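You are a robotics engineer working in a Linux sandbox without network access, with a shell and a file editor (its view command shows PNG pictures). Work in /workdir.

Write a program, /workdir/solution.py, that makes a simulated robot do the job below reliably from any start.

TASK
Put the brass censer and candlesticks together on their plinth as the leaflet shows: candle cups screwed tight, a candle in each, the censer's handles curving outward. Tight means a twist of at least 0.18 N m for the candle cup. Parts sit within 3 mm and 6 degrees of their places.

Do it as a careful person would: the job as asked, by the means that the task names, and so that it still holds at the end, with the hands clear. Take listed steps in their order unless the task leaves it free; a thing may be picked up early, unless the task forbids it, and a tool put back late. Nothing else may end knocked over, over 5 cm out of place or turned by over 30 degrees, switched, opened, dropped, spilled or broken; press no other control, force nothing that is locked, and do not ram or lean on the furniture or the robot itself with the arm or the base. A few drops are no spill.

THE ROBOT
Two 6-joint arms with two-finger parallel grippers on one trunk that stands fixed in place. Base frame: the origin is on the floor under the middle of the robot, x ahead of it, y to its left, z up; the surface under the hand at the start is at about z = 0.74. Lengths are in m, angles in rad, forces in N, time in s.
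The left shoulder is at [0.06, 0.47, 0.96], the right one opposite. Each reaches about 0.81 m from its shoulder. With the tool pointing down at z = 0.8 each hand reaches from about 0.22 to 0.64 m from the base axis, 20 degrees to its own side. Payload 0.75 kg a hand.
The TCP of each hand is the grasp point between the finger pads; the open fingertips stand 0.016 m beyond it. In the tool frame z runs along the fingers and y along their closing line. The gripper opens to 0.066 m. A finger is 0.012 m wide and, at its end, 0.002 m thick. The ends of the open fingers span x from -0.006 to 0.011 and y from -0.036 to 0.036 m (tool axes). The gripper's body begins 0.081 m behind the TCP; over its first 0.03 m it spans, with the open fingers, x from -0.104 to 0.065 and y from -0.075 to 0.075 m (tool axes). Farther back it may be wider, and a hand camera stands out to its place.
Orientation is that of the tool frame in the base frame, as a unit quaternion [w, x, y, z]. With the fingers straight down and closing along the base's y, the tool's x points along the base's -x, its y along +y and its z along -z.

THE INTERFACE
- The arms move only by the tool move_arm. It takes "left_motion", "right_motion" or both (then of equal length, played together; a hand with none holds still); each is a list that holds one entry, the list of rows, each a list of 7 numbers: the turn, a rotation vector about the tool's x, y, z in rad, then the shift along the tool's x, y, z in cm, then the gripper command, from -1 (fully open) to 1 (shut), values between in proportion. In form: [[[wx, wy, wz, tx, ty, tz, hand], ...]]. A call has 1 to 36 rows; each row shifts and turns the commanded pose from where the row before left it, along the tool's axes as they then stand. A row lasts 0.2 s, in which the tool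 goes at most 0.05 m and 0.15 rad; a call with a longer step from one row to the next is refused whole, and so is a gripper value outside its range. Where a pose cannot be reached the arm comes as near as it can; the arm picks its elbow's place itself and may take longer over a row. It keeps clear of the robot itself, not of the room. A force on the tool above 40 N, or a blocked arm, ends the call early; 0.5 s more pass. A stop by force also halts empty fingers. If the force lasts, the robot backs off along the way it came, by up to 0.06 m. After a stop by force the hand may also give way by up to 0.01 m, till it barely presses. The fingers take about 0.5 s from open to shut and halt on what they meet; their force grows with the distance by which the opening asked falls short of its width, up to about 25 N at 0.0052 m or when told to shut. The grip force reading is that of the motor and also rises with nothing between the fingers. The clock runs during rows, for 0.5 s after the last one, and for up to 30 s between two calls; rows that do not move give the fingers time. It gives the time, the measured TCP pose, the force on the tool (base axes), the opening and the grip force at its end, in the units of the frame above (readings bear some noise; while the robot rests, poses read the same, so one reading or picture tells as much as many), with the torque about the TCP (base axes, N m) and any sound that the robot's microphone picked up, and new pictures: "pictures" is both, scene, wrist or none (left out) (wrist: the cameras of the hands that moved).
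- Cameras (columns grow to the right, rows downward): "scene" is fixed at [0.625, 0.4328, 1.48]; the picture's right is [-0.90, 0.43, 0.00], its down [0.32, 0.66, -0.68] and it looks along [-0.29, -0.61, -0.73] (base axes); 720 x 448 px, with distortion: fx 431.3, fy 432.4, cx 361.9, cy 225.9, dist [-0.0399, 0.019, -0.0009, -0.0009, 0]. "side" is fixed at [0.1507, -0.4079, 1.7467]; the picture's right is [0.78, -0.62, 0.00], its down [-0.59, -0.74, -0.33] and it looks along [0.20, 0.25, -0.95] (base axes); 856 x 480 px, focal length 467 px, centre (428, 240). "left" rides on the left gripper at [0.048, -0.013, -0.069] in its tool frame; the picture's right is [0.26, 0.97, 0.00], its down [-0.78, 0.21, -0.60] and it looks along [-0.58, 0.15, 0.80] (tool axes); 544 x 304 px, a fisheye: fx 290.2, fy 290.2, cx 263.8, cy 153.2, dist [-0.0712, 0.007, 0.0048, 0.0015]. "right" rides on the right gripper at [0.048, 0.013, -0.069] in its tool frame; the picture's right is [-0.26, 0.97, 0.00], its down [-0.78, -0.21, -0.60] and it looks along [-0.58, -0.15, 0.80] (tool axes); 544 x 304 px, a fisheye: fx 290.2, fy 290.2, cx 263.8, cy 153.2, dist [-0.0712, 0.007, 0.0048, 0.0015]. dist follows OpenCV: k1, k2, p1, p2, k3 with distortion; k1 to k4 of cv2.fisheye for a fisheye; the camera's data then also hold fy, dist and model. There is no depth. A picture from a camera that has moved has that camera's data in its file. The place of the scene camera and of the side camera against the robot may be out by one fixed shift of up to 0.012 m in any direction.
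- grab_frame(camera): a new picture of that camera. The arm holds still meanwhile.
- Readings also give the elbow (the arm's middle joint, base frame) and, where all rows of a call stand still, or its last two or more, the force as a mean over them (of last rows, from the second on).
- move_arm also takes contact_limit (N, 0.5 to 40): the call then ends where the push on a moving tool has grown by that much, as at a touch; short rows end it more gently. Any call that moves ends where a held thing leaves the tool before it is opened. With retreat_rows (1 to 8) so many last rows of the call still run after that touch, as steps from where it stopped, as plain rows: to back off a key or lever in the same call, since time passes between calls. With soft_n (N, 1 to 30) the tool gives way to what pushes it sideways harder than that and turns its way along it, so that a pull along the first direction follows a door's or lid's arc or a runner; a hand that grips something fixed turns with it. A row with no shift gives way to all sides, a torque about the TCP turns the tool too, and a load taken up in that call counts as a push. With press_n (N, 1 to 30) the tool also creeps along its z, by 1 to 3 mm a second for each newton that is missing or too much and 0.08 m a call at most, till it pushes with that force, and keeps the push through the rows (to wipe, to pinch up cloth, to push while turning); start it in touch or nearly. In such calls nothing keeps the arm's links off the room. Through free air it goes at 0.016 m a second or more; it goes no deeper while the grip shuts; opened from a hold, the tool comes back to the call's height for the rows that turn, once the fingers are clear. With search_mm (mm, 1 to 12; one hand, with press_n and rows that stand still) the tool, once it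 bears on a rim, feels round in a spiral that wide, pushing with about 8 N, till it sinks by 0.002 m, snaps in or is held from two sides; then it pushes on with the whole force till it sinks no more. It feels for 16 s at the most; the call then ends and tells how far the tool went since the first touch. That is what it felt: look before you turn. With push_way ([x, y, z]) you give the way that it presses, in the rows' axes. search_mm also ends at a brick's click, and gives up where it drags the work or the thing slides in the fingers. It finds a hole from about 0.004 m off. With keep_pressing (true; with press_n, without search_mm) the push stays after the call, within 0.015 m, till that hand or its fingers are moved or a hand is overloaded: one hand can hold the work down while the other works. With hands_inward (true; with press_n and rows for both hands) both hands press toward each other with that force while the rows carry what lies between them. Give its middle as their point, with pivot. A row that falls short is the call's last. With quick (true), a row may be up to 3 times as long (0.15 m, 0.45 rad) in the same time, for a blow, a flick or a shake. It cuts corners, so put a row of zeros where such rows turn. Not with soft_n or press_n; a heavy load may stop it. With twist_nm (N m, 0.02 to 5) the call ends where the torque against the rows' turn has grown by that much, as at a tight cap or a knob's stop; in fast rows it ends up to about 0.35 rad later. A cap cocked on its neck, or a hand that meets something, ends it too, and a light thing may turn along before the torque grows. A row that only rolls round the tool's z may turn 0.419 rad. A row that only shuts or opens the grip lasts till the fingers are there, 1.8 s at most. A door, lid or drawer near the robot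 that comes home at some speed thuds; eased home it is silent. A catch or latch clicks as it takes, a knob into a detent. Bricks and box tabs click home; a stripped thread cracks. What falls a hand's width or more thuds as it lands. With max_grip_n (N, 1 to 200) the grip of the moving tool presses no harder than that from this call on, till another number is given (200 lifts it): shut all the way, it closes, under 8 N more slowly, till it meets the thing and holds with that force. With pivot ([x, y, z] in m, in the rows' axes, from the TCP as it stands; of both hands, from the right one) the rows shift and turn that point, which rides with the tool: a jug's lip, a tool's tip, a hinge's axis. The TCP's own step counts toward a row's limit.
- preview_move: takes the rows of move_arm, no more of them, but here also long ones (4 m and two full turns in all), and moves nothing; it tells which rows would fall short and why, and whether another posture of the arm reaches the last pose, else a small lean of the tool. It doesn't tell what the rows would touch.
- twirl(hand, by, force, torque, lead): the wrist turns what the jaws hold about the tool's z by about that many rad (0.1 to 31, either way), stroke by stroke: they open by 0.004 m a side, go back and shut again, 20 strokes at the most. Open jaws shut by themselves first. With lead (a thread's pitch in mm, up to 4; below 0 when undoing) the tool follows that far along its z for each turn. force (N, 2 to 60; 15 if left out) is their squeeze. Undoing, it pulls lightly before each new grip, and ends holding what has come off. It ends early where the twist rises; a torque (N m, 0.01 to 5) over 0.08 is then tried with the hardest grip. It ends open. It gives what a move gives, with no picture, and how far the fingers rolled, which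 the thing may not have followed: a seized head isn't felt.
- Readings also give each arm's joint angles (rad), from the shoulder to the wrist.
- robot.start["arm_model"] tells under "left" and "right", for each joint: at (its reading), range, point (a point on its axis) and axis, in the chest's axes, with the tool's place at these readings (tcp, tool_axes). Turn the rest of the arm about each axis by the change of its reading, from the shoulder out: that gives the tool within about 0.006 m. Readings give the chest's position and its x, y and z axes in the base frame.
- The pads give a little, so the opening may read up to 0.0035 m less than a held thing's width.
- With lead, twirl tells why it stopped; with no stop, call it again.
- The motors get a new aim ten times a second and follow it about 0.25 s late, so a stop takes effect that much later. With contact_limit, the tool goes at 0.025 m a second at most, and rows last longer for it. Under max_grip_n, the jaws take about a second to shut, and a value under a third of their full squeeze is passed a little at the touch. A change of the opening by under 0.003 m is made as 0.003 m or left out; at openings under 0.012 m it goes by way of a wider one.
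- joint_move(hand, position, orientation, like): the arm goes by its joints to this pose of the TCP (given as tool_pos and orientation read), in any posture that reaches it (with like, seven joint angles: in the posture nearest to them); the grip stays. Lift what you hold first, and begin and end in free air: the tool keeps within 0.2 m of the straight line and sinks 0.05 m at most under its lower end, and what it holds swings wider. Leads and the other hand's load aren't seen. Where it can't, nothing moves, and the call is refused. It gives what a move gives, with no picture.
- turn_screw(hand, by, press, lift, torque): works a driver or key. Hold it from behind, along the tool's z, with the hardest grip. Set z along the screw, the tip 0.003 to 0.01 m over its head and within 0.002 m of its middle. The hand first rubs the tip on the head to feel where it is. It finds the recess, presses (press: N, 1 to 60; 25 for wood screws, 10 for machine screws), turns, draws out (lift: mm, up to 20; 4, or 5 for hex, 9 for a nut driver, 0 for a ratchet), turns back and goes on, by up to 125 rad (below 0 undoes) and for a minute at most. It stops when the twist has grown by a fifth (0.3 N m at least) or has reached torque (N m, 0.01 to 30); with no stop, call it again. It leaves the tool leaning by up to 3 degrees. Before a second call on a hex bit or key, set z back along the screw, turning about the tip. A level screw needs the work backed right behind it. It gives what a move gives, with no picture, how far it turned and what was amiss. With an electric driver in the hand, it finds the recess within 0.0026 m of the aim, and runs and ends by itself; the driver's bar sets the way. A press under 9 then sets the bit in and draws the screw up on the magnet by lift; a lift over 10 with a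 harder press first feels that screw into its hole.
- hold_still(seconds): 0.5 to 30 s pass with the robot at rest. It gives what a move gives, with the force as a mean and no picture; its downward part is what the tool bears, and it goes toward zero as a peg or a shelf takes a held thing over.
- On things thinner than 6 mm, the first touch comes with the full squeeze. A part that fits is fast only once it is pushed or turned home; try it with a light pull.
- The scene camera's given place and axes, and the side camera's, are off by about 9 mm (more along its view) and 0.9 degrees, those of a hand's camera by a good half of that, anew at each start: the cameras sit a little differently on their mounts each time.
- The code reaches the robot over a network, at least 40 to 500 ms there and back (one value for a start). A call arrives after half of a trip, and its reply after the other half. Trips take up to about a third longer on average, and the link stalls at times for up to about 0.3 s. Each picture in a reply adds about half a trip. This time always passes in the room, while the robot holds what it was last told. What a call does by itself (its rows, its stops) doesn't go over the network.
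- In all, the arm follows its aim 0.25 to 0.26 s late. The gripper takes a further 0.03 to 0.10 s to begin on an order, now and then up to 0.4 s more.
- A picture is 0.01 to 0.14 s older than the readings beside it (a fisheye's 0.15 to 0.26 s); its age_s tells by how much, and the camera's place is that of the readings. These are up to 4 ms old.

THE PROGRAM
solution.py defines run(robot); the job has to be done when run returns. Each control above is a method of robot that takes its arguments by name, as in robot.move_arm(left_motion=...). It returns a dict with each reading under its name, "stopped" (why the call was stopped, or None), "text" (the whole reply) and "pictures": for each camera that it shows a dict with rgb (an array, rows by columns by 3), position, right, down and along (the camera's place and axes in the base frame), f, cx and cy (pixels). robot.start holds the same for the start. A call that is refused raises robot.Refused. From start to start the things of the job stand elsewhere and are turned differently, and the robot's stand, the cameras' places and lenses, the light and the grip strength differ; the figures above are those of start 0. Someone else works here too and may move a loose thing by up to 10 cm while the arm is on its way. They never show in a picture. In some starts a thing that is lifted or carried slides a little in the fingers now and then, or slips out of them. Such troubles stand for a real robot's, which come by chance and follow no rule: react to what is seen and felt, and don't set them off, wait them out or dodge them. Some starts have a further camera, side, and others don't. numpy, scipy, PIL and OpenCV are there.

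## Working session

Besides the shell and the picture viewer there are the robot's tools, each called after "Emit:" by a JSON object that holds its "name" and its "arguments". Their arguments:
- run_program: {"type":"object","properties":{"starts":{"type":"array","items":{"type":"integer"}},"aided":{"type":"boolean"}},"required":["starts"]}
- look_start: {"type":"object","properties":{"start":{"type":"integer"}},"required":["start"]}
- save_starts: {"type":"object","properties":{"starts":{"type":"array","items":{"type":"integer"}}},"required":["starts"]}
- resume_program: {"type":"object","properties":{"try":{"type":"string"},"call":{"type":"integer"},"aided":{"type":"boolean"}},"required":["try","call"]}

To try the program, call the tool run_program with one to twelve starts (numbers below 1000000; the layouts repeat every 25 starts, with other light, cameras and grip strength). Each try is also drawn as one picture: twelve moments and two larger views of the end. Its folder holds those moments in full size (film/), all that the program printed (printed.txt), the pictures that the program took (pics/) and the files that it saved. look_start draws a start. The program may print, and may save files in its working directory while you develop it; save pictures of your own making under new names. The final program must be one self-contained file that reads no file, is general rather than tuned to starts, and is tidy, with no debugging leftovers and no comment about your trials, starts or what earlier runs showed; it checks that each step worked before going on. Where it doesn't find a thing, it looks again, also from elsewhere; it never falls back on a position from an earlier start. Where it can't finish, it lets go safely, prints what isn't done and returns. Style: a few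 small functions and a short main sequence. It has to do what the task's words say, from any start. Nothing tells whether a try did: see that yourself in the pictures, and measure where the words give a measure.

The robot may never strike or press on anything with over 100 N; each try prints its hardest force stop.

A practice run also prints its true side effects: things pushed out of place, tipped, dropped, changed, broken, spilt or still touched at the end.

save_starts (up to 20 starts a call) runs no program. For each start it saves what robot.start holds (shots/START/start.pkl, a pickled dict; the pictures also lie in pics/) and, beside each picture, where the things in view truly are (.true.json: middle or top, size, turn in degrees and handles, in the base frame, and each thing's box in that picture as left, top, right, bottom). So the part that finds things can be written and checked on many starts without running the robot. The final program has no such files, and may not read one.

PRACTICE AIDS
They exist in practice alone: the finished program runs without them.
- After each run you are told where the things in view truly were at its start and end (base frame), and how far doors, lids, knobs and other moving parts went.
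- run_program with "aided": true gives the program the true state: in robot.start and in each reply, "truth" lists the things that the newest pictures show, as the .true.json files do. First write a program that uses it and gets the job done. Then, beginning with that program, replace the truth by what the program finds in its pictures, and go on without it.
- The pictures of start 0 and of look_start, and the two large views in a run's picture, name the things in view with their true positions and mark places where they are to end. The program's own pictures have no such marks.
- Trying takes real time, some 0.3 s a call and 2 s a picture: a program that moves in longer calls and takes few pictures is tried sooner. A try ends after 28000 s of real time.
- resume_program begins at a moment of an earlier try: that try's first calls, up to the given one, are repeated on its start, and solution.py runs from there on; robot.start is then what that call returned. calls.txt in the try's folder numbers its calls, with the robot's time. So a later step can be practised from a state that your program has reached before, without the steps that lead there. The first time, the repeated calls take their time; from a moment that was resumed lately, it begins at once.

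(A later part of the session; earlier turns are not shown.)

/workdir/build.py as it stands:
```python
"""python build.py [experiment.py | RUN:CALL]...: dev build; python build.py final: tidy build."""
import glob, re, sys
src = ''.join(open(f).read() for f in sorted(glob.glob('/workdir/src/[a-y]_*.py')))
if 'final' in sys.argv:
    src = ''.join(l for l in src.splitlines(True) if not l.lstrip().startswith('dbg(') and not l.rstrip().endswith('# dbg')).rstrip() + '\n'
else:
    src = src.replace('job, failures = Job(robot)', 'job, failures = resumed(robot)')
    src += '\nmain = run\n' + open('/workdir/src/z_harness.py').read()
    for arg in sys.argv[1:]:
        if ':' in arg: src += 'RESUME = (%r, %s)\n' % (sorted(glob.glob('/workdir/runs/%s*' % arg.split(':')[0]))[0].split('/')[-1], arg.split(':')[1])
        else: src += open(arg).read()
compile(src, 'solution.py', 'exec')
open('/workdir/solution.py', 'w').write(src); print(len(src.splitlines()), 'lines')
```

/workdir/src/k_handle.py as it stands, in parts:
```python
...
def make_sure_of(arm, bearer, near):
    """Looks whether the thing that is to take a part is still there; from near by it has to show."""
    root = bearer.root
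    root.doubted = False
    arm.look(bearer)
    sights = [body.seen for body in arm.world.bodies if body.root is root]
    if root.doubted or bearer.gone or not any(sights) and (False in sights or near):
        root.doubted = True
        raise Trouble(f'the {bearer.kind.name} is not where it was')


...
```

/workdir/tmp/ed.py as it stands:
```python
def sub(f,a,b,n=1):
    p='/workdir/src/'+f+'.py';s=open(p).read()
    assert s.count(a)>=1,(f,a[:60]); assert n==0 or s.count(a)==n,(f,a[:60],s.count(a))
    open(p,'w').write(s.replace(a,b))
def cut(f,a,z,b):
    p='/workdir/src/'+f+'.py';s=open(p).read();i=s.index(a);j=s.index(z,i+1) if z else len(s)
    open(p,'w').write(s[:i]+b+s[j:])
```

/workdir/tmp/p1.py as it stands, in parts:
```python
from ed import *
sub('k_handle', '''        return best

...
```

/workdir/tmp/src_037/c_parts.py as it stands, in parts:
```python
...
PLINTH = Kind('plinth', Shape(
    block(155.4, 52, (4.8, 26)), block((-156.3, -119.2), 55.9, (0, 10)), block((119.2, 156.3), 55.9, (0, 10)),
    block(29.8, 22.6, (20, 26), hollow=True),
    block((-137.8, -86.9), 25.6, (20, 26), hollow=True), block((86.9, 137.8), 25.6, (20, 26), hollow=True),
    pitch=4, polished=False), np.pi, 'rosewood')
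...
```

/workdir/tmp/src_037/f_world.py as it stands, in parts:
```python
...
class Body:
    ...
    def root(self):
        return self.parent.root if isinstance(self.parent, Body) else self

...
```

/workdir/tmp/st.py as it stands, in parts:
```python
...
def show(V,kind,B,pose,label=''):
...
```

```bash
cd /workdir; cat src/g_arm.py src/h_travel.py
```

```text
# ---------------------------------------------------------------- the arms

JOINTS = [0, 1, 3, 4, 5, 6]
WIDEST = 0.066
PAD = np.array([2.5, 0, 8]) * MM    # where the fingers hold best, in the hand's frame
FINGER_HULLS = [ConvexHull(np.array(corners) * MM).equations for corners in (
    [(9, 0, 16), (-1, 0, 16), (-23, 0, -45), (16, 0, -45), (14, 21, -19), (-14, 21, -19)],
    [(14, 19, -17), (16, 31, -21), (17, 36, -32), (21, 33, -55), (-21, 36, -30), (-26, 0, -55), (16, 0, -55),
     (-26, 55, -60)])]


class Trouble(Exception):
    """A step did not work out."""


def within_hull(eye, points, planes, margin):
    """Which lines from the eye to the points pass through a convex hull."""
    start, end = (p @ planes[:, :3].T + planes[:, 3] - margin for p in (eye, points))
    crossing = start / np.where(start == end, 1e-12, start - end)
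    enter, leave = np.where(start > 0, crossing, 0).max(1), np.where(end > 0, crossing, 1).min(1)
    return (enter < leave) & ~((start > 0) & (end > 0)).any(1)


@dataclass
class Fingers:
    pose: np.ndarray
    width: float
    margin: float
    kind = None

    def hides(self, eye, points):
        inward, result = inverse(self.pose), np.zeros(len(points), bool)
        for side in (-1, 1):
            start, ends = (apply(inward, p) * [1, side, 1] - [0, self.width / 2, 0] for p in (eye, points))
            for planes in FINGER_HULLS:
                result |= within_hull(start, ends, planes, self.margin)
        return result


class Linkage:
    """An arm's geometry, with the errors by which its hand lies elsewhere than it is read.

    The errors: joint offsets, sag, play, the hand's mount, the shoulder's mount, and a rest that holds
    only near the present posture.
    """
    parent = None
    REST = spread_of(1.0, 0.25)
    SPREAD = block_diag(np.diag(np.r_[[0.03] * 6, 0.05, 0.05, 0.3, 0.3, [0.003] * 6] ** 2),
                        spread_of(1.5, 0.5), spread_of(3, 0.3), REST)

    def __init__(self, start, side):
        model = start['arm_model'][side]
        chest = frame(start['chest position'], np.array(start['chest axes']).T)
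        self.zero = np.array(model['at'])[JOINTS]
        self.axes = unit(np.array(model['axis'])[JOINTS] @ chest[:3, :3].T)
        self.points = apply(chest, np.array(model['point'])[JOINTS])
        self.tool = chest @ frame(model['tcp'], Rotation.from_matrix(np.array(model['tool_axes']).T).as_matrix())
        self.low, self.high = (np.array(model['range'])[JOINTS] + [0.08, -0.08]).T
        self.low[2], self.low[4] = 0.48, 0.3        # short of the stretched elbow and the straight wrist
        self.shoulder = self.points[1]
        self.errors = np.zeros(len(self.SPREAD))
        self.joints, self.slack, self.misread = self.zero, np.zeros(6), np.eye(4)

    def chain(self, joints):
        """The tool's pose by the plain geometry, and the joints' axes and places."""
        pose, axes, points = np.eye(4), [], []
        for axis, point, angle in zip(self.axes, self.points, joints - self.zero):
            axes.append(pose[:3, :3] @ axis)
            points.append(apply(pose, point))
            turn = frame(turn=axis * angle)
            turn[:3, 3] = point - turn[:3, :3] @ point
            pose = pose @ turn
        return pose @ self.tool, np.array(axes), np.array(points)

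    def burdens(self, joints):
        """Numbers in proportion to the torque that the arm's weight puts on each joint."""
        pose, axes, points = self.chain(joints)
        masses = np.array([[0.8, 0.4, 1]] * 2 + [[0, 0.4, 1]] + [[0, 0, 1]] * 3)
        places = np.array([points[2], points[4], apply(pose, -0.1 * UP)])
        return (axes * np.cross(UP, masses @ places - masses.sum(1)[:, None] * points)).sum(1)

    def bending(self, joints):
        """How the true joint angles depend on the first errors."""
        return np.c_[np.eye(6), np.diag(self.burdens(joints))[:, 1:5], np.diag(self.slack)]

    def hand_at(self, joints):
        """The hand's true pose at these joint readings, and how it moves with each joint."""
        bend, mount, base, rest = np.split(self.errors, [16, 22, 28])
        pose, axes, points = self.chain(joints + self.bending(joints) @ bend)
        slopes = np.vstack([np.cross(axes, pose[:3, 3] - points).T, axes.T])
        stand = frame(self.shoulder + base[:3], base[3:]) @ frame(-self.shoulder)
        return nudged(stand @ pose @ self.misread @ frame(mount[:3], mount[3:]), rest), slopes

    def correct(self, step):
        self.errors = self.errors + step
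        self.pose, slopes = self.hand_at(self.joints)
        self.effects = np.c_[slopes @ self.bending(self.joints), carried(np.zeros(3), self.pose[:3, :3]),
                             carried(self.pose[:3, 3] - self.shoulder), np.eye(6)]

    def motion(self, point):
        return carried(point - self.pose[:3, 3]) @ self.effects

    def arm_angles(self, wrist):
        """The bearing, the upper arm's droop and the elbow's bend that bring the wrist to a place."""
        upper, fore = length(np.diff(self.points[[1, 2, 4]], axis=0))
        x, y, z = wrist - self.shoulder
        reach = np.clip(length([x, y, z]), 0.1, 0.99 * (upper + fore))
        near, far = np.arccos((reach ** 2 + np.array([1, -1]) * (upper ** 2 - fore ** 2)) / (2 * reach) / [upper, fore])
        return np.array([self.axes[0, 2] * np.arctan2(y, x), -np.arctan2(z, np.hypot(x, y)) - near, near + far])

    def posture_for(self, goal):
        """The joints for a pose by the plain geometry, regardless of their limits."""
        wrist = apply(goal @ inverse(self.tool), self.points[4])
        joints = np.r_[self.zero[:3] + self.arm_angles(wrist) - self.arm_angles(self.points[4]), 0, 0, 0]
        pose, axes, _ = self.chain(joints)
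        forearm = np.array([axes[3], axes[4], np.cross(axes[3], axes[4])])
        turn = forearm @ goal[:3, :3] @ pose[:3, :3].T @ forearm.T
        pitch = np.arccos(np.clip(turn[0, 0], -1, 1))
        return np.r_[joints[:3], np.arctan2(turn[1, 0], -turn[2, 0]), pitch, np.arctan2(*turn[0, 1:])]

    def solve(self, goal, joints=None, stiff=0.3):
        """The joints that bring the hand nearest to a pose, and by how much they miss it.

        stiff is the length by which a turn's error counts against a shift's.
        """
        joints = np.clip(self.posture_for(goal) if joints is None else joints, self.low, self.high)
        weights, tried = np.repeat([1, stiff], 3), []
        for _ in range(25):
            pose, slopes = self.hand_at(joints)
            miss, slopes = gap(goal, pose) * weights, slopes * weights[:, None]
            tried.append((joints, length(miss)))
            step = slopes.T @ miss
            for _ in range(2):
                slopes = slopes * ~((joints <= self.low) & (step < 0) | (joints >= self.high) & (step > 0))
                step = np.linalg.solve(slopes.T @ slopes + 1e-5 * np.eye(6), slopes.T @ miss)
            joints = np.clip(joints + step / max(1, abs(step).max() / 0.4), self.low, self.high)
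            if abs(step).max() < 1e-4:
                break
        return min(tried, key=lambda pair: pair[1])


class Arm(Linkage):
    """Moves an arm by its joints, taking up the band in which each of them sticks."""

    def __init__(self, robot, world, side):
        super().__init__(robot.start, side)
        self.robot, self.world, self.side = robot, world, side
        world.reset(self, self.SPREAD)
        self.note(robot.start)
        picture = robot.start['pictures'][side]
        axes = Rotation.from_matrix(np.array([picture[k] for k in ('right', 'down', 'along')]).T).as_matrix()
        self.mount = inverse(self.read) @ frame(picture['position'], axes)
        self.bias, self.opening, self.tuned = np.zeros(6), WIDEST, False
        self.lose_aim()

    @property
    def camera(self):
        return self.pose @ self.mount

    @property
    def place(self):
        return self.pose[:3, 3]

    @property
    def load(self):
        return next((body for body in self.world.bodies if body.parent is self), None)

    @property
    def twist(self):
        """The torque against the wrist's roll, with the joint's own friction."""
        return -self.read[:3, 2] @ self.reply[self.side + '_moment']

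    def holds(self, kind):
        return -min(5, kind.width / 2) < self.width / MM - kind.width < 3.5

    def fingers(self, margin=1.2 * MM):
        return Fingers(self.pose, self.width, margin)

    def pads(self):
        """The fingers as they hide what they hold, whose edges show right up to them."""
        return Fingers(self.pose, max(self.width, self.load.kind.width * MM) + 1.2 * MM, 0)

    def play(self, spread):
        """The spread of the load's pose in the hand, from that of its slide and swivel between the pads."""
        swing = carried(self.load.local[:3, 3] - PAD)
        return swing @ spread @ swing.T

    def note(self, reply):
        """Takes in the readings of a reply."""
        joints = np.array(reply[self.side + '_joint angles'])[JOINTS]
        kept, end = np.exp(-length(joints - self.joints) / 0.6), self.world.slots[self].stop
        self.world.fade(slice(end - 6, end), kept, (1 - kept ** 2) * self.REST)
        self.errors[-6:] *= kept
        w, *xyz = reply[self.side + '_orientation']
        self.read = frame(reply[self.side + '_tool_pos'], Rotation.from_quat([*xyz, w]).as_matrix())
        self.joints, self.misread = joints, inverse(self.chain(joints)[0]) @ self.read
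        self.width, self.reply = reply[self.side + '_gripper_width'], reply
        self.correct(0)
        return reply

    def lose_aim(self):
        """After a stop the robot goes on from about where the hand is."""
        self.aim, self.command, self.slack, self.anchored = self.joints, self.read, np.zeros(6), False

    def anchor(self):
        """Sets the robot's commanded pose to the known aim."""
        command = self.chain(self.aim)[0]
        *xyz, w = Rotation.from_matrix(command[:3, :3]).as_quat()
        try:
            self.note(self.robot.joint_move(hand=self.side, position=command[:3, 3].tolist(), orientation=[w, *xyz],
                                            like=np.insert(self.aim, 2, 0).tolist()))
        except self.robot.Refused as refusal:
            dbg('ANCHOR REFUSED', refusal)
            self.send([command])
        else:
            self.command, self.anchored = command, True
            self.feel_load()

    def feel_load(self):
        dropped = self.load
        if dropped and not self.holds(dropped.kind):
            dbg('DROP', dropped.kind.name, dropped.place * 1000)
            self.world.forget(dropped)
            raise Trouble(f'the {dropped.kind.name} has left the fingers')

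    def send(self, commands, **options):
        """Plays commanded poses; tells whether they ran to their end without meeting the twist asked for."""
        rows = []
        for command in commands:
            whole = gap(command, self.command)
            count = int(max(length(whole[:3]) / 0.047, length(whole[3:]) / 0.14)) + 1
            for _ in range(count):
                shift, turn = whole.reshape(2, 3) / count @ self.command[:3, :3]
                rows.append([*turn, *100 * shift, 1 - 2 * self.opening / WIDEST])
                self.command = nudged(self.command, whole / count)
        for first in range(0, len(rows), 36):
            motion = {self.side + '_motion': [np.array(rows[first:first + 36]).tolist()]}
            stopped = self.note(self.robot.move_arm(**motion, **options))['stopped']
            if stopped:
                self.lose_aim()
            self.feel_load()
            if stopped and 'torque' not in stopped:
                raise Trouble(f'the {self.side} arm was {stopped}')
            if stopped:
                return False
        return True

    def paced(self, path, speed):
        """Points along a path of joint angles, one for each row, easing in and out."""
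        poses = [self.chain(joints)[0] for joints in path]
        steps = np.array([gap(b, a) for a, b in zip(poses, poses[1:])])
        rows = np.max([abs(np.diff(path, axis=0))[:, :3].max(1) / 0.07, length(steps[:, :3]) / 0.025,
                       length(steps[:, 3:]) / 0.09], 0) / speed
        rows = np.r_[0, np.cumsum(rows + 1e-9)]
        share = np.linspace(0, 1, int(rows[-1]) + 3)[1:]
        return np.array([np.interp(share ** 2 * (3 - 2 * share) * rows[-1], rows, angles) for angles in path.T]).T

    def lag(self, joints, slack):
        """How far the joints trail their aims under weight and friction, going the ways of slack (-1, 0 or 1)."""
        burdens = self.burdens(joints)
        sag = [0, -5, -6, 0, -2, 0] - burdens * [0, 27, 0, 60, 20, 0]
        friction = [2.7, 8, 7, 3, 3.5, 3] + abs(burdens) * [0, 14, 0, 15, 15, 0]
        return (sag + slack * friction) / 1000 + self.bias

    def follow(self, path, speed=1.0, free=True, **options):
        """Goes along a path of joint angles; after a move in free air it learns from what is left over."""
        if not self.anchored:
            self.relax()
        aims, reached, start = [], self.joints, self.joints
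        for joints in self.paced(np.array([self.joints, *path]), speed):
            moving = abs(joints - reached) > 0.0008
            slack = np.where(moving, np.sign(joints - reached), self.slack)
            if not aims and (slack != self.slack).any():
                aims.append(np.where(slack != self.slack, reached + self.lag(reached, slack), self.aim))
            self.slack, reached = slack, np.where(moving, joints, reached)
            self.aim = np.where(moving, joints + self.lag(joints, slack), self.aim)
            aims.append(self.aim)
        ended = self.send([self.chain(aim)[0] for aim in aims + aims[-1:]], **options)
        if abs(reached - self.joints).max() > 0.06:
            dbg('ASTRAY', (reached - self.joints) * 1000) if ended else 0
            self.anchored = False
        if free and self.anchored:
            went = (self.joints - start) * self.slack > 0.008
            self.bias += 0.3 * np.clip(reached - self.joints, -0.01, 0.01) * went
        return ended

    def dip(self, depth):
        """Lowers the hand by the shoulder alone, since every other joint jerks it aside."""
        self.follow([self.joints + np.eye(6)[1] * depth / -self.hand_at(self.joints)[1][2, 1]], 0.2, free=False)

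    def feel_round(self):
        """Presses the load down and seeks in a small spiral till it sinks."""
        motion = {self.side + '_motion': [[[0] * 6 + [1]] * 2]}
        self.note(self.robot.move_arm(**motion, press_n=4, search_mm=2.5, push_way=(-self.read[2, :3]).tolist()))
        dbg('SEARCH', self.load.kind.name, [v for k, v in self.reply.items() if 'first touch' in k])
        self.lose_aim()
        self.feel_load()

    def relax(self):
        """Stops pressing."""
        self.slack = np.zeros(6)
        self.aim = self.joints + self.lag(self.joints, self.slack)
        self.send([self.chain(self.aim)[0]]) if self.anchored else self.anchor()

    def line_to(self, goal):
        """The joint path of a straight line."""
        whole, path = gap(goal, self.pose), [self.joints]
        for share in np.linspace(0, 1, 2 + int(length(whole[:3]) / 0.015 + length(whole[3:]) / 0.2))[1:]:
            path.append(self.solve(nudged(self.pose, share * whole), path[-1])[0])
        return path[1:]

    def glide(self, goal, speed=0.5, **options):
        self.follow(self.line_to(goal), speed, **options)

    def set_opening(self, opening):
        self.opening = np.clip(opening, 0, WIDEST)
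        self.send([self.command] * 4)

    def picture(self):
        self.send([self.command], pictures='wrist')
        return self.reply['pictures'][self.side]

    def look(self, watched=None):
        """Takes a picture and learns from it; what is held may have slid, and what is watched may have been moved."""
        view = View(self.picture(), self.camera)
        if self.load:
            self.world.allow(self, view, self.load, self.play(spread_of((2.5, 0.2, 4), (0.3, 5, 0.3))))
        if watched:
            self.world.allow(self, view, watched.root, spread_of((6, 6, 0.3), (0.1, 0.1, 5)))
        self.world.study(self, view)
        view.fingers = self.fingers()
        return view


def finger_edges(width):
    """Points on the fingertips' outline in the hand's frame, with the direction in which each finger ends."""
    near, far, inner, outer = np.array([(9.14, 0.14, 16), (-1.14, 0, 16), (-10.2, 2.4, -10), (14.7, 15.5, -15)]) * MM
    rows = []
    for start, end, shares, outward in ((near, far, np.linspace(0.2, 0.8, 8), (0, -1, 0)),
                                        (far, inner, np.linspace(0.1, 1, 16), (0, -1, 0)),
                                        (near, outer, np.linspace(0.1, 0.75, 16), (1, 0, 1))):
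        points = start + shares[:, None] * (end - start) + [0, width / 2, 0]
        rows += [np.stack(np.broadcast_arrays(points, unit(end - start), outward), 1) * [1, side, 1]
                 for side in (-1, 1)]
    return np.moveaxis(np.concatenate(rows), 1, 0)


def fit_mount(mount, width, pictures):
    """The camera's true pose on the hand, by the dark fingertips in the brightest of several pictures."""
    view = View(dict(pictures[0], rgb=np.max([picture['rgb'] for picture in pictures], 0)), mount)
    points, tangents, outward = finger_edges(width)
    pixels = view.project(points)
    normals = unit(view.project(points + 1e-4 * tangents) - pixels)[:, ::-1] * [1, -1]
    normals *= np.sign(((view.project(points + 1e-4 * outward) - pixels) * normals).sum(1))[:, None]

    def rate(shifts):
        moved = view.project(points[::3] - shifts[:, None])
        inside, outside = (view.sample(view.colour, moved + side * normals[::3]).sum(-1) for side in (-2, 2))
        return np.clip(np.log((outside + 10) / (inside + 10)), -0.5, 0.8).mean(1)

    grid = np.stack(np.meshgrid(*[np.arange(-15, 15.1, 1) * MM] * 3), -1).reshape(-1, 3)
    nudge, spread = np.r_[grid[rate(grid).argmax()], 0, 0, 0], spread_of(5, 0.35)
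    for blur in (3, 2, 2, 1.5, 1, 1, 1):
        pixels = []
        for change in np.vstack([np.zeros(6), 1e-6 * np.eye(6)]):
            view.pose = nudged(mount, nudge + change)
            pixels.append(view.project(points))
        design = ((np.array(pixels[1:]) - pixels[0]) * normals).sum(-1) / 1e-6
        found, strength = view.steps(pixels[0], normals, 6)
        pull = strength * np.exp(-0.5 * (found / blur) ** 2)
        weighted = design / (pull.sum(1) + 0.1) * 4
        nudge = nudge + np.linalg.solve(weighted * pull.sum(1) @ design.T + np.linalg.inv(spread),
                                        weighted @ (pull * found).sum(1) - np.linalg.solve(spread, nudge))
    return nudged(mount, nudge)


# ---------------------------------------------------------------- keeping clear

STAND = (0.176, 0.836)  # the x and z of the front edge of the robot's stand


def downward(place, bearing, pitch=0.0):
    """A hand pose whose camera looks toward the bearing, with the fingers swung out that way by the pitch."""
    return frame(place, UP * bearing) @ frame(turn=(0, np.pi - pitch, 0))


def hand_boxes(opening):
    """Boxes round the camera, the gripper's body, the wrist and the fingers, as corner pairs in the hand's frame."""
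    fingers = np.array([[(-5, 0, 8), (11, 6, 16)], [(-8, 0, -2), (12, 11, 8)], [(-13, 0, -16), (15, 19, -2)],
                        [(-21, 0, -32), (17, 35, -16)], [(-27, 0, -81), (21, 42, -32)]]) * MM + [0, opening / 2, 0]
    rest = np.array([[(25, -35, -100), (68, 35, -55)], [(-45, -75, -160), (45, 75, -81)],
                     [(-104, -28, -160), (0, 28, -81)], [(-45, -45, -250), (45, 45, -160)]]) * MM
    return np.concatenate([rest, fingers, np.sort(fingers * [1, -1, 1], axis=1)])


class Room:
    """What the hand has to keep clear of: the things, the table, the robot, and the leaflet that leans back."""

    def __init__(self, world, skip=None):
        standing = [body for body in world.bodies if body is not skip and not isinstance(body.parent, Arm)]
        self.dots = np.concatenate([np.reshape(world.pegs, (-1, 3))] + [body.dots for body in standing])
        self.back = world.back = max(world.back, self.dots[:, 0].max(initial=0))

    def clearance(self, pose, boxes):
        """The least distance from these boxes of the hand to anything; only the fingers may come near the table."""
        near = apply(inverse(pose), self.dots[length(self.dots[:, :2] - apply(pose, -0.1 * UP)[:2]) < 0.2])[:, None]
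        things = length(np.maximum(np.maximum(boxes[:, 0] - near, near - boxes[:, 1]), 0)).min(initial=1)
        picks = np.indices((2, 2, 2)).reshape(3, -1).T
        x, y, z = np.moveaxis(apply(pose, boxes[:, picks, range(3)]), -1, 0)
        leaflet = (self.back + 0.05 + 0.55 * (z - TABLE) - x).min()
        ways = np.linspace(0, np.pi / 2, 31)[:, None, None]
        stand = ((x - STAND[0]) * np.cos(ways) + (z - STAND[1]) * np.sin(ways)).min(2).max(0).min()
        bases = np.maximum(x - 0.12, np.minimum(0.3 - abs(y), x)).min()
        return min(things, leaflet, stand, bases, z.min() - TABLE + 10 * MM, z[:4].min() - TABLE - 10 * MM)


def travel(arm, joints, opening):
    """Goes to a posture: straight up, across above all things while the fingers take their opening, and down."""
    room, goal, boxes = Room(arm.world), arm.hand_at(joints)[0], hand_boxes(opening)
    if arm.load:
        dots = apply(arm.load.local, arm.load.kind.shape.dots)
        boxes = np.concatenate([boxes, [[dots.min(0), dots.max(0)]]])
    ways = []
    for height in max(arm.place[2], goal[2, 3]) + np.arange(0, 0.2, 0.015):
        first, last = (arm.solve(raised(pose, height - pose[2, 3]), seed, 0.1)[0]
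                       for pose, seed in ((arm.pose, arm.joints), (goal, joints)))
        clearance = min(room.clearance(arm.hand_at(q)[0], boxes) for q in np.linspace(first, last, 16))
        ways.append((clearance - 0.05 * height, first, last))
        if clearance > 0.022:
            break
    _, first, last = max(ways, key=lambda way: way[0])
    dbg('travel height %.3f' % height, 'took %.3f' % arm.hand_at(last)[0][2, 3], 'clear %.0f' % (clearance * 1000))
    for stop, speed in ((first, 0.7), (last, 1), (joints, 0.7)):
        if abs(stop - arm.joints).max() > 0.02 or stop is joints:
            arm.follow([stop], speed)
        if arm.anchored and stop is last:
            arm.anchor()
        arm.opening = opening


def look_at(arm, x, y, bearing, height=0.23, level=TABLE, slant=0.45):
    """Brings the open hand to a height over a place, or higher to keep clear, to look at it toward the bearing."""
    room = Room(arm.world)
    for height in height + np.arange(0, 0.15, 0.015):
        between_fingers = [slant * (height + 0.07) - 0.048, arm.mount[1, 3] * min(height, 0.12) / 0.069, 0]
        joints = arm.solve(downward((x, y, level + height), bearing) @ frame(between_fingers), stiff=0.1)[0]
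        if room.clearance(arm.hand_at(joints)[0], hand_boxes(WIDEST)) > 0.022:
            break
    travel(arm, joints, WIDEST)


def bearing_of(arm, place):
    return np.arctan2(*(place - arm.shoulder)[1::-1])
```

```bash
cd /workdir; grep -n -E "TROUBLE|PRACTICE|plan |near |lowered|tip " runs/038_start219/dbg.txt | head -90
```

```text
85:[117] plan pedestal cost 0.1 0 0 plinth
112:[155] lowered pedestal 0 [ 0.28  0.4   2.83 -0.17 -0.09  0.04]
117:[159] plan bowl cost 0.1 0 0 pedestal
143:[194] lowered bowl 0 [-0.11 -0.1   1.17  0.09 -0.17 -0.53]
148:[198] plan handle cost 1.1 0 0 bowl
160:[213] PRACTICE DROP
162:[215] TROUBLE the handle has left the fingers
175:[236] plan handle cost 5.8 44 48 handle rack
192:[261] TROUBLE the handle rack is not where it was
204:[279] lowered handle 0 [-2.42  1.62  1.21  0.36  1.47 -0.53]
208:[283] plan handle cost 5.2 44 48 handle rack
225:[309] TROUBLE the handle rack is not where it was
237:[327] lowered handle 0 [-5.93  2.92  1.34  0.75  2.08 -0.3 ]
241:[331] plan handle cost 5.2 44 48 handle rack
257:[354] TROUBLE the handle rack is not where it was
268:[372] lowered handle 0 [-5.52  3.62  0.64  0.11  1.71 -0.45]
272:[376] plan handle cost 5.2 43 48 handle rack
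289:[401] TROUBLE the handle rack is not where it was
302:[419] lowered handle 0 [-3.42  1.21  0.33  1.14  1.38 -0.28]
306:[423] plan handle cost 5.4 45 48 handle rack
323:[447] TROUBLE the handle rack is not where it was
337:[465] lowered handle 0 [-5.32  3.    0.47  0.85  2.16 -0.84]
341:[469] plan handle cost 6.4 42 48 handle rack
360:[494] TROUBLE the handle rack is not where it was
374:[510] lowered handle 0 [-2.71  1.83  0.63  0.76  1.   -0.2 ]
378:[514] near right handle cost 3.8 (13, 7, array([ 0.5 , -0.19,  0.75]))
402:[550] lowered handle 0 [-1.56 -0.76  2.33  0.23  0.37  0.42]
405:[554] plan handle cost 5.1 25 48 handle rack
436:[593] lowered handle 0 [-0.34  0.31 15.71  1.4   0.75 -0.41]
451:[608] lowered handle 1 [ 2.56 -1.36 16.01  0.32  0.11 -0.53]
465:[621] lowered handle 2 [ 0.44 -1.88 15.95 -0.3   0.12 -0.88]
480:[637] lowered handle 3 [-0.05  1.11  7.65 -0.05 -0.68  0.65]
493:[651] lowered handle 4 [-0.12  0.27  5.6   0.26 -0.33  0.39]
505:[664] lowered handle 5 [ 2.76 -1.24 17.17 -0.96 -0.05 -0.47]
517:[677] lowered handle 6 [ 0.84  2.37 16.73 -0.22  0.07 -0.17]
526:[687] lowered handle 7 [ 1.67 -0.89 16.91 -1.07 -0.09 -0.52]
537:[699] lowered handle 8 [ 2.53 -0.35 16.76 -0.13  0.   -0.57]
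557:[720] lowered handle 9 [-0.49 -0.33  2.03  0.54  0.04 -0.22]
560:[724] plan handle cost 1.0 1 1 bowl
588:[763] lowered handle 0 [ 0.15  0.01 -0.68  1.11 -0.11  0.61]
593:[767] plan handle cost 0.9 0 1 bowl
605:[783] PRACTICE DROP
607:[785] TROUBLE the handle has left the fingers
620:[806] plan handle cost 6.7 46 48 handle rack
637:[829] TROUBLE the handle rack is not where it was
647:[845] lowered handle 0 [-1.19  2.15  0.36 -0.52  1.46 -0.11]
651:[849] plan handle cost 5.6 43 48 handle rack
675:[882] lowered handle 0 [ 1.21  1.02 16.67  0.76  0.14  0.62]
686:[893] lowered handle 1 [ 0.63  0.76 15.94  1.32  0.64  0.61]
697:[905] lowered handle 2 [ 0.53 -1.22 14.82  1.01  0.42  0.45]
711:[920] lowered handle 3 [-0.05 -0.55  4.37 -0.39 -0.2   0.17]
714:[924] plan handle cost 0.9 1 1 bowl
747:[968] lowered handle 0 [-0.99 -0.14 -0.75 -1.33  0.1   0.5 ]
752:[972] plan lid cost 0.1 0 1 bowl
779:[1008] lowered lid 0 [-0.72 -1.45 -0.14 -0.83  0.72  0.07]
```

```bash
cd /workdir/tmp; cat > p.py <<'EOF'
from ed import *
sub('k_handle', '''    """Looks whether the thing that is to take a part is still there; from near by it has to show."""''',
 '''    """Looks whether the thing that is to take a part is still there; from near by the plinth has to show."""''')
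sub('k_handle', '''(False in sights or near):''', '''(False in sights or near and root.kind is PLINTH):''')
EOF
python p.py; cd ..; python build.py tmp/steal.py
```

```text
2195 lines
```

Emit:
{"name": "run_program", "arguments": {"starts": [219,216,221,208]}}

```text
start 219: the program ran to its end; ended at 1137 s after 633 calls; force stops 0; side effects: none; picture: runs/039_start219/film.png
truly, at the start (base frame, m): rosewood plinth middle [0.339, -0.187, 0.753], turned -91.0 degrees; candlestick foot middle [0.325, 0.165, 0.796], turned -90.0 degrees; candlestick stem middle [0.5, 0.19, 0.772], turned -90.0 degrees; drip pan middle [0.408, 0.165, 0.75], turned -90.0 degrees; red candle middle [0.548, 0.14, 0.777], turned -90.0 degrees; candlestick foot middle [0.325, 0.055, 0.796], turned -90.0 degrees; candlestick stem middle [0.5, 0.03, 0.772], turned -90.0 degrees; drip pan middle [0.408, 0.055, 0.75], turned -90.0 degrees; red candle middle [0.548, 0.08, 0.777], turned -90.0 degrees; censer pedestal middle [0.529, -0.468, 0.767], turned -87.0 degrees; censer bowl middle [0.398, -0.566, 0.769], turned -7.0 degrees; censer handle middle [0.42, -0.448, 0.776], turned -90.0 degrees; censer handle middle [0.48, -0.448, 0.776], turned -90.0 degrees; censer lid middle [0.505, -0.55, 0.765], turned -90.0 degrees; lotus bud finial middle [0.304, -0.53, 0.76], turned 0.0 degrees; candle cup middle [0.485, 0.135, 0.758], turned -90.0 degrees
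truly, at the end (base frame, m): rosewood plinth middle [0.338, -0.188, 0.753], turned -91.0 degrees; candlestick foot middle [0.325, 0.165, 0.796], turned -90.0 degrees; candlestick stem middle [0.5, 0.19, 0.772], turned -90.0 degrees; drip pan middle [0.408, 0.165, 0.75], turned -90.0 degrees; red candle middle [0.548, 0.14, 0.777], turned -90.0 degrees; candlestick foot middle [0.325, 0.055, 0.796], turned -90.0 degrees; candlestick stem middle [0.5, 0.03, 0.772], turned -90.0 degrees; drip pan middle [0.408, 0.055, 0.75], turned -90.0 degrees; red candle middle [0.548, 0.08, 0.777], turned -90.0 degrees; censer pedestal middle [0.338, -0.188, 0.783], turned -91.0 degrees; censer bowl middle [0.337, -0.189, 0.819], turned 90.0 degrees; censer handle middle [0.337, -0.236, 0.844], turned -90.0 degrees; censer handle middle [0.338, -0.141, 0.844], turned 90.0 degrees; censer lid middle [0.337, -0.189, 0.859], turned -31.0 degrees; lotus bud finial middle [0.312, -0.528, 0.76], turned 1.0 degrees; candle cup middle [0.485, 0.135, 0.758], turned -90.0 degrees
[226] the handle has left the fingers
[364] the handle has left the fingers
[431] cannot reach the handle or its place
[633] real 888 s, cpu 68 s, calls 633

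start 216: the program ran to its end; ended at 2900 s after 2096 calls; force stops 0; side effects: none; picture: runs/039_start216/film.png
truly, at the start (base frame, m): rosewood plinth middle [0.44, -0.195, 0.753], turned 147.0 degrees; candlestick foot middle [0.325, 0.165, 0.796], turned -90.0 degrees; candlestick stem middle [0.5, 0.19, 0.772], turned -90.0 degrees; drip pan middle [0.408, 0.165, 0.75], turned -90.0 degrees; red candle middle [0.548, 0.14, 0.777], turned -90.0 degrees; candlestick foot middle [0.325, 0.055, 0.796], turned -90.0 degrees; candlestick stem middle [0.5, 0.03, 0.772], turned -90.0 degrees; drip pan middle [0.408, 0.055, 0.75], turned -90.0 degrees; red candle middle [0.548, 0.08, 0.777], turned -90.0 degrees; censer pedestal middle [0.33, -0.455, 0.767], turned -90.0 degrees; censer bowl middle [0.4, -0.55, 0.769], turned -90.0 degrees; censer handle middle [0.42, -0.448, 0.776], turned -90.0 degrees; censer handle middle [0.48, -0.448, 0.776], turned -90.0 degrees; censer lid middle [0.484, -0.589, 0.765], turned -178.0 degrees; lotus bud finial middle [0.337, -0.612, 0.76], turned 80.0 degrees; candle cup middle [0.485, 0.135, 0.758], turned -90.0 degrees
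truly, at the end (base frame, m): rosewood plinth middle [0.44, -0.195, 0.753], turned 147.0 degrees; candlestick foot middle [0.325, 0.165, 0.796], turned -90.0 degrees; candlestick stem middle [0.5, 0.19, 0.772], turned -90.0 degrees; drip pan middle [0.408, 0.165, 0.75], turned -90.0 degrees; red candle middle [0.548, 0.14, 0.777], turned -90.0 degrees; candlestick foot middle [0.325, 0.055, 0.796], turned -90.0 degrees; candlestick stem middle [0.5, 0.03, 0.772], turned -90.0 degrees; drip pan middle [0.408, 0.055, 0.75], turned -90.0 degrees; red candle middle [0.548, 0.08, 0.777], turned -90.0 degrees; censer pedestal middle [0.439, -0.196, 0.786], turned -33.0 degrees; censer bowl middle [0.442, -0.191, 0.821], turned -33.0 degrees; censer handle middle [0.42, -0.448, 0.776], turned -90.0 degrees; censer handle middle [0.48, -0.448, 0.776], turned -90.0 degrees; censer lid middle [0.484, -0.589, 0.765], turned -178.0 degrees; lotus bud finial middle [0.337, -0.612, 0.76], turned 80.0 degrees; candle cup middle [0.485, 0.135, 0.758], turned -90.0 degrees
[338] the bowl does not go in
[572] the bowl does not go in
[813] the bowl does not go in
[1045] the bowl does not go in
[1275] the bowl does not sit in its place
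[1473] the bowl does not go in
[1688] the bowl does not sit in its place
[1890] the bowl does not go in
[2092] the bowl does not sit in its place
[2096] Not done: bowl, handle, lid
[2096] real 2826 s, cpu 110 s, calls 2096

start 221: the program ran to its end; ended at 1328 s after 609 calls; force stops 0; side effects: none; picture: runs/039_start221/film.png
truly, at the start (base frame, m): rosewood plinth middle [0.471, -0.197, 0.753], turned -44.0 degrees; candlestick foot middle [0.325, 0.165, 0.796], turned -90.0 degrees; candlestick stem middle [0.5, 0.19, 0.772], turned -90.0 degrees; drip pan middle [0.408, 0.165, 0.75], turned -90.0 degrees; red candle middle [0.548, 0.14, 0.777], turned -90.0 degrees; candlestick foot middle [0.325, 0.055, 0.796], turned -90.0 degrees; candlestick stem middle [0.5, 0.03, 0.772], turned -90.0 degrees; drip pan middle [0.408, 0.055, 0.75], turned -90.0 degrees; red candle middle [0.548, 0.08, 0.777], turned -90.0 degrees; censer pedestal middle [0.306, -0.502, 0.767], turned 170.0 degrees; censer bowl middle [0.384, -0.553, 0.769], turned -95.0 degrees; censer handle middle [0.412, -0.453, 0.776], turned -95.0 degrees; censer handle middle [0.472, -0.459, 0.776], turned -95.0 degrees; censer lid middle [0.496, -0.604, 0.765], turned 89.0 degrees; lotus bud finial middle [0.304, -0.595, 0.76], turned -48.0 degrees; candle cup middle [0.485, 0.135, 0.758], turned -90.0 degrees
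truly, at the end (base frame, m): rosewood plinth middle [0.47, -0.197, 0.753], turned -44.0 degrees; candlestick foot middle [0.325, 0.165, 0.796], turned -90.0 degrees; candlestick stem middle [0.5, 0.19, 0.772], turned -90.0 degrees; drip pan middle [0.408, 0.165, 0.75], turned -90.0 degrees; red candle middle [0.548, 0.14, 0.777], turned -90.0 degrees; candlestick foot middle [0.325, 0.055, 0.796], turned -90.0 degrees; candlestick stem middle [0.5, 0.03, 0.772], turned -90.0 degrees; drip pan middle [0.408, 0.055, 0.75], turned -90.0 degrees; red candle middle [0.548, 0.08, 0.777], turned -90.0 degrees; censer pedestal middle [0.469, -0.197, 0.783], turned 136.0 degrees; censer bowl middle [0.469, -0.197, 0.819], turned -45.0 degrees; censer handle middle [0.435, -0.163, 0.844], turned 135.0 degrees; censer handle middle [0.502, -0.231, 0.844], turned -45.0 degrees; censer lid middle [0.469, -0.197, 0.859], turned 152.0 degrees; lotus bud finial middle [0.298, -0.593, 0.76], turned -48.0 degrees; candle cup middle [0.485, 0.135, 0.758], turned -90.0 degrees
[215] the handle has left the fingers
[299] the handle has left the fingers
[326] the handle is not where it was
[383] cannot reach the handle or its place
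[609] real 1001 s, cpu 70 s, calls 609

start 208: the program ran to its end; ended at 2191 s after 1167 calls; force stops 1, the hardest at 46 N; side effects: none; picture: runs/039_start208/film.png
truly, at the start (base frame, m): rosewood plinth middle [0.417, -0.262, 0.753], turned -45.0 degrees; candlestick foot middle [0.275, 0.115, 0.796], turned -90.0 degrees; candlestick stem middle [0.45, 0.14, 0.772], turned -90.0 degrees; drip pan middle [0.358, 0.115, 0.75], turned -90.0 degrees; red candle middle [0.498, 0.09, 0.777], turned -90.0 degrees; candlestick foot middle [0.275, 0.005, 0.796], turned -90.0 degrees; candlestick stem middle [0.45, -0.02, 0.772], turned -90.0 degrees; drip pan middle [0.358, 0.005, 0.75], turned -90.0 degrees; red candle middle [0.498, 0.03, 0.777], turned -90.0 degrees; censer pedestal middle [0.28, -0.505, 0.767], turned -90.0 degrees; censer bowl middle [0.337, -0.63, 0.769], turned 88.0 degrees; censer handle middle [0.37, -0.498, 0.776], turned -90.0 degrees; censer handle middle [0.43, -0.498, 0.776], turned -90.0 degrees; censer lid middle [0.441, -0.631, 0.765], turned 93.0 degrees; lotus bud finial middle [0.253, -0.652, 0.76], turned -80.0 degrees; candle cup middle [0.435, 0.085, 0.758], turned -90.0 degrees
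truly, at the end (base frame, m): rosewood plinth middle [0.417, -0.262, 0.753], turned -45.0 degrees; candlestick foot middle [0.275, 0.115, 0.796], turned -90.0 degrees; candlestick stem middle [0.45, 0.14, 0.772], turned -90.0 degrees; drip pan middle [0.358, 0.115, 0.75], turned -90.0 degrees; red candle middle [0.498, 0.09, 0.777], turned -90.0 degrees; candlestick foot middle [0.275, 0.005, 0.796], turned -90.0 degrees; candlestick stem middle [0.45, -0.02, 0.772], turned -90.0 degrees; drip pan middle [0.358, 0.005, 0.75], turned -90.0 degrees; red candle middle [0.498, 0.03, 0.777], turned -90.0 degrees; censer pedestal middle [0.417, -0.262, 0.783], turned -45.0 degrees; censer bowl middle [0.417, -0.263, 0.819], turned 137.0 degrees; censer handle middle [0.382, -0.23, 0.844], turned 137.0 degrees; censer handle middle [0.452, -0.295, 0.844], turned -43.0 degrees; censer lid middle [0.417, -0.263, 0.859], turned 136.0 degrees; lotus bud finial middle [0.26, -0.657, 0.76], turned -79.0 degrees; candle cup middle [0.435, 0.085, 0.758], turned -90.0 degrees
[275] the handle has left the fingers
[304] the handle is not where it was
[398] the right arm was stopped in row 6 (right hand): the force on the tool passed its limit at
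[448] the bowl is not where it was
[491] the bowl is no longer in its place
[658] the handle has not stayed where it was put
[829] the handle has left the fingers
[981] the handle does not sit in its place
[1029] the handle does not sit in its place
[1167] real 1769 s, cpu 114 s, calls 1167
```

```bash
cd /workdir; grep -n -E "TROUBLE|PRACTICE|plan |near |lowered|tip |left |SEARCH|MOVED" runs/039_start216/dbg.txt | head -70
```

```text
73:[106] plan pedestal cost 0.0 0 0 plinth
100:[144] lowered pedestal 0 [ 1.09  0.41  4.54  2.11 -1.45  0.02]
115:[158] lowered pedestal 1 [ 0.66 -0.74  3.32  0.1   0.22  0.18]
118:[162] left pedestal True [ 0.51 -1.42  2.03] 2.6
120:[162] plan bowl cost 0.0 0 0 pedestal
147:[199] lowered bowl 0 [ 0.43  2.56 13.08  1.37 -1.31 -0.29]
154:[207] lowered bowl 1 [ 2.23  1.95 16.08  0.7  -0.42  0.41]
166:[220] lowered bowl 2 [ 0.08  0.65 15.12  0.62  0.23 -0.46]
175:[230] lowered bowl 3 [ 0.38  1.99 14.93  0.31 -0.01 -0.05]
185:[241] lowered bowl 4 [-0.14  1.62 14.91  0.28 -0.24  0.2 ]
198:[255] lowered bowl 5 [ 0.75  0.89 14.91  0.22  0.34 -0.21]
209:[267] lowered bowl 6 [ 1.09  2.55 14.46  0.44  0.03  0.07]
220:[279] lowered bowl 7 [-1.25 -0.45 15.41  0.08  0.11 -0.12]
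229:[289] lowered bowl 8 [ 4.13  2.49 15.76  0.12 -0.13  0.31]
237:[298] lowered bowl 9 [-0.17  1.69 14.78  0.58 -0.38  0.06]
247:[309] lowered bowl 10 [ 1.57 -0.58 16.72  0.17 -0.01  0.3 ]
255:[318] lowered bowl 11 [-0.19  2.02 14.98  0.03  0.09  0.22]
263:[327] lowered bowl 12 [-0.42  1.31 15.1   0.46 -0.45  0.09]
272:[337] lowered bowl 13 [ 2.31  0.61 15.82  0.26 -0.07  0.56]
273:[338] TROUBLE the bowl does not go in
283:[354] lowered bowl 0 [-4.64  1.03  0.9   0.32  1.3   0.18]
295:[371] plan bowl cost 0.1 0 0 pedestal
322:[407] lowered bowl 0 [ 1.47  3.   11.98  0.79 -0.91 -0.25]
334:[420] lowered bowl 1 [ 0.39  0.11 14.57 -0.47  0.24 -0.14]
345:[432] lowered bowl 2 [ 0.2   0.15 14.49  0.23 -0.53  0.32]
357:[445] lowered bowl 3 [ 1.61  2.71 12.12  0.57 -0.74 -0.34]
369:[458] lowered bowl 4 [ 0.91  1.78 14.22  0.33 -0.42 -0.05]
379:[469] lowered bowl 5 [ 3.21  0.69 15.29  0.29 -0.36  0.2 ]
390:[481] lowered bowl 6 [ 1.84  2.62 12.26  1.3  -1.19 -0.  ]
398:[490] lowered bowl 7 [ 0.47  0.18 14.33  0.11 -0.53  0.17]
412:[505] lowered bowl 8 [ 1.72  1.61  6.53 -1.7   1.66 -0.14]
422:[516] lowered bowl 9 [-0.06  0.57 14.39 -0.39  0.26 -0.12]
433:[528] lowered bowl 10 [ 0.58  1.23 14.11  0.3  -0.    0.01]
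448:[544] lowered bowl 11 [ 0.21  2.06  6.59 -0.67  0.4  -0.03]
457:[554] lowered bowl 12 [-1.24 -0.08 14.42 -0.08 -0.18  0.17]
472:[571] lowered bowl 13 [ 0.58  2.14  6.89 -1.06  0.59  0.08]
473:[572] TROUBLE the bowl does not go in
484:[589] lowered bowl 0 [-5.31  0.84 -0.15  0.17  0.53 -0.28]
496:[606] plan bowl cost 0.1 0 1 pedestal
521:[640] lowered bowl 0 [-0.44  0.13 13.14  0.11  0.52 -0.05]
533:[653] lowered bowl 1 [ 1.2   2.09 14.13  0.31 -0.28 -0.05]
545:[666] lowered bowl 2 [-0.55  1.73  7.13 -0.22  0.24  0.26]
558:[680] lowered bowl 3 [ 0.07  1.91  5.31 -1.21  1.18  0.1 ]
571:[694] lowered bowl 4 [-0.08  2.55  6.55 -0.44  0.29  0.01]
584:[709] lowered bowl 5 [ 0.38  1.17 14.   -0.03 -0.13 -0.16]
601:[728] lowered bowl 6 [ 0.83  2.44  6.17 -0.33  0.57  0.22]
610:[738] lowered bowl 7 [ 0.14  1.96 13.97  0.34 -0.57  0.77]
620:[749] lowered bowl 8 [ 3.24  2.03 15.23  0.36 -0.17 -0.33]
630:[760] lowered bowl 9 [ 0.24  2.86 12.3   0.46 -0.65 -0.12]
640:[771] lowered bowl 10 [ 2.66  0.35 15.35  0.31 -0.31  0.22]
656:[788] lowered bowl 11 [ 0.13  3.43  6.64 -0.36  0.23 -0.16]
668:[801] lowered bowl 12 [-1.3  -3.7  15.26 -0.24  0.31 -0.19]
678:[812] lowered bowl 13 [ 3.24  0.26 15.28  0.17 -0.18  0.07]
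679:[813] TROUBLE the bowl does not go in
690:[830] lowered bowl 0 [-4.55  1.   -0.18  0.21  0.48 -0.27]
702:[847] plan bowl cost 0.1 0 1 pedestal
729:[883] lowered bowl 0 [ 1.36  2.46 11.24  0.64 -0.06 -0.33]
742:[897] lowered bowl 1 [ 0.71  0.74 13.21  0.06 -0.1   0.32]
752:[908] lowered bowl 2 [ 1.73  1.33 14.28  0.57 -0.36 -0.1 ]
766:[923] lowered bowl 3 [ 0.94  3.07  5.4  -0.21  0.   -0.24]
777:[935] lowered bowl 4 [ 0.21  2.34 11.69  0.58 -0.67  0.43]
791:[951] lowered bowl 5 [ 0.69  0.07 12.94 -0.01  0.14  0.11]
800:[961] lowered bowl 6 [-0.68  0.85 12.64 -0.28  0.03  0.19]
810:[972] lowered bowl 7 [ 0.33  1.36 12.57  0.24 -0.32  0.27]
819:[982] lowered bowl 8 [ 1.27  0.62 13.01 -0.02  0.29 -0.48]
830:[994] lowered bowl 9 [ 0.03  1.8  12.68  0.28 -0.05 -0.59]
840:[1005] lowered bowl 10 [ 2.99 -0.05 14.16  0.29 -0.65  0.67]
851:[1017] lowered bowl 11 [ 0.4   1.48 12.57 -0.43  0.44 -0.05]
861:[1028] lowered bowl 12 [-1.43 -1.4  13.44 -0.05  0.26  0.03]
876:[1044] lowered bowl 13 [ 1.37  2.48 10.72  0.39 -0.24  0.34]
```

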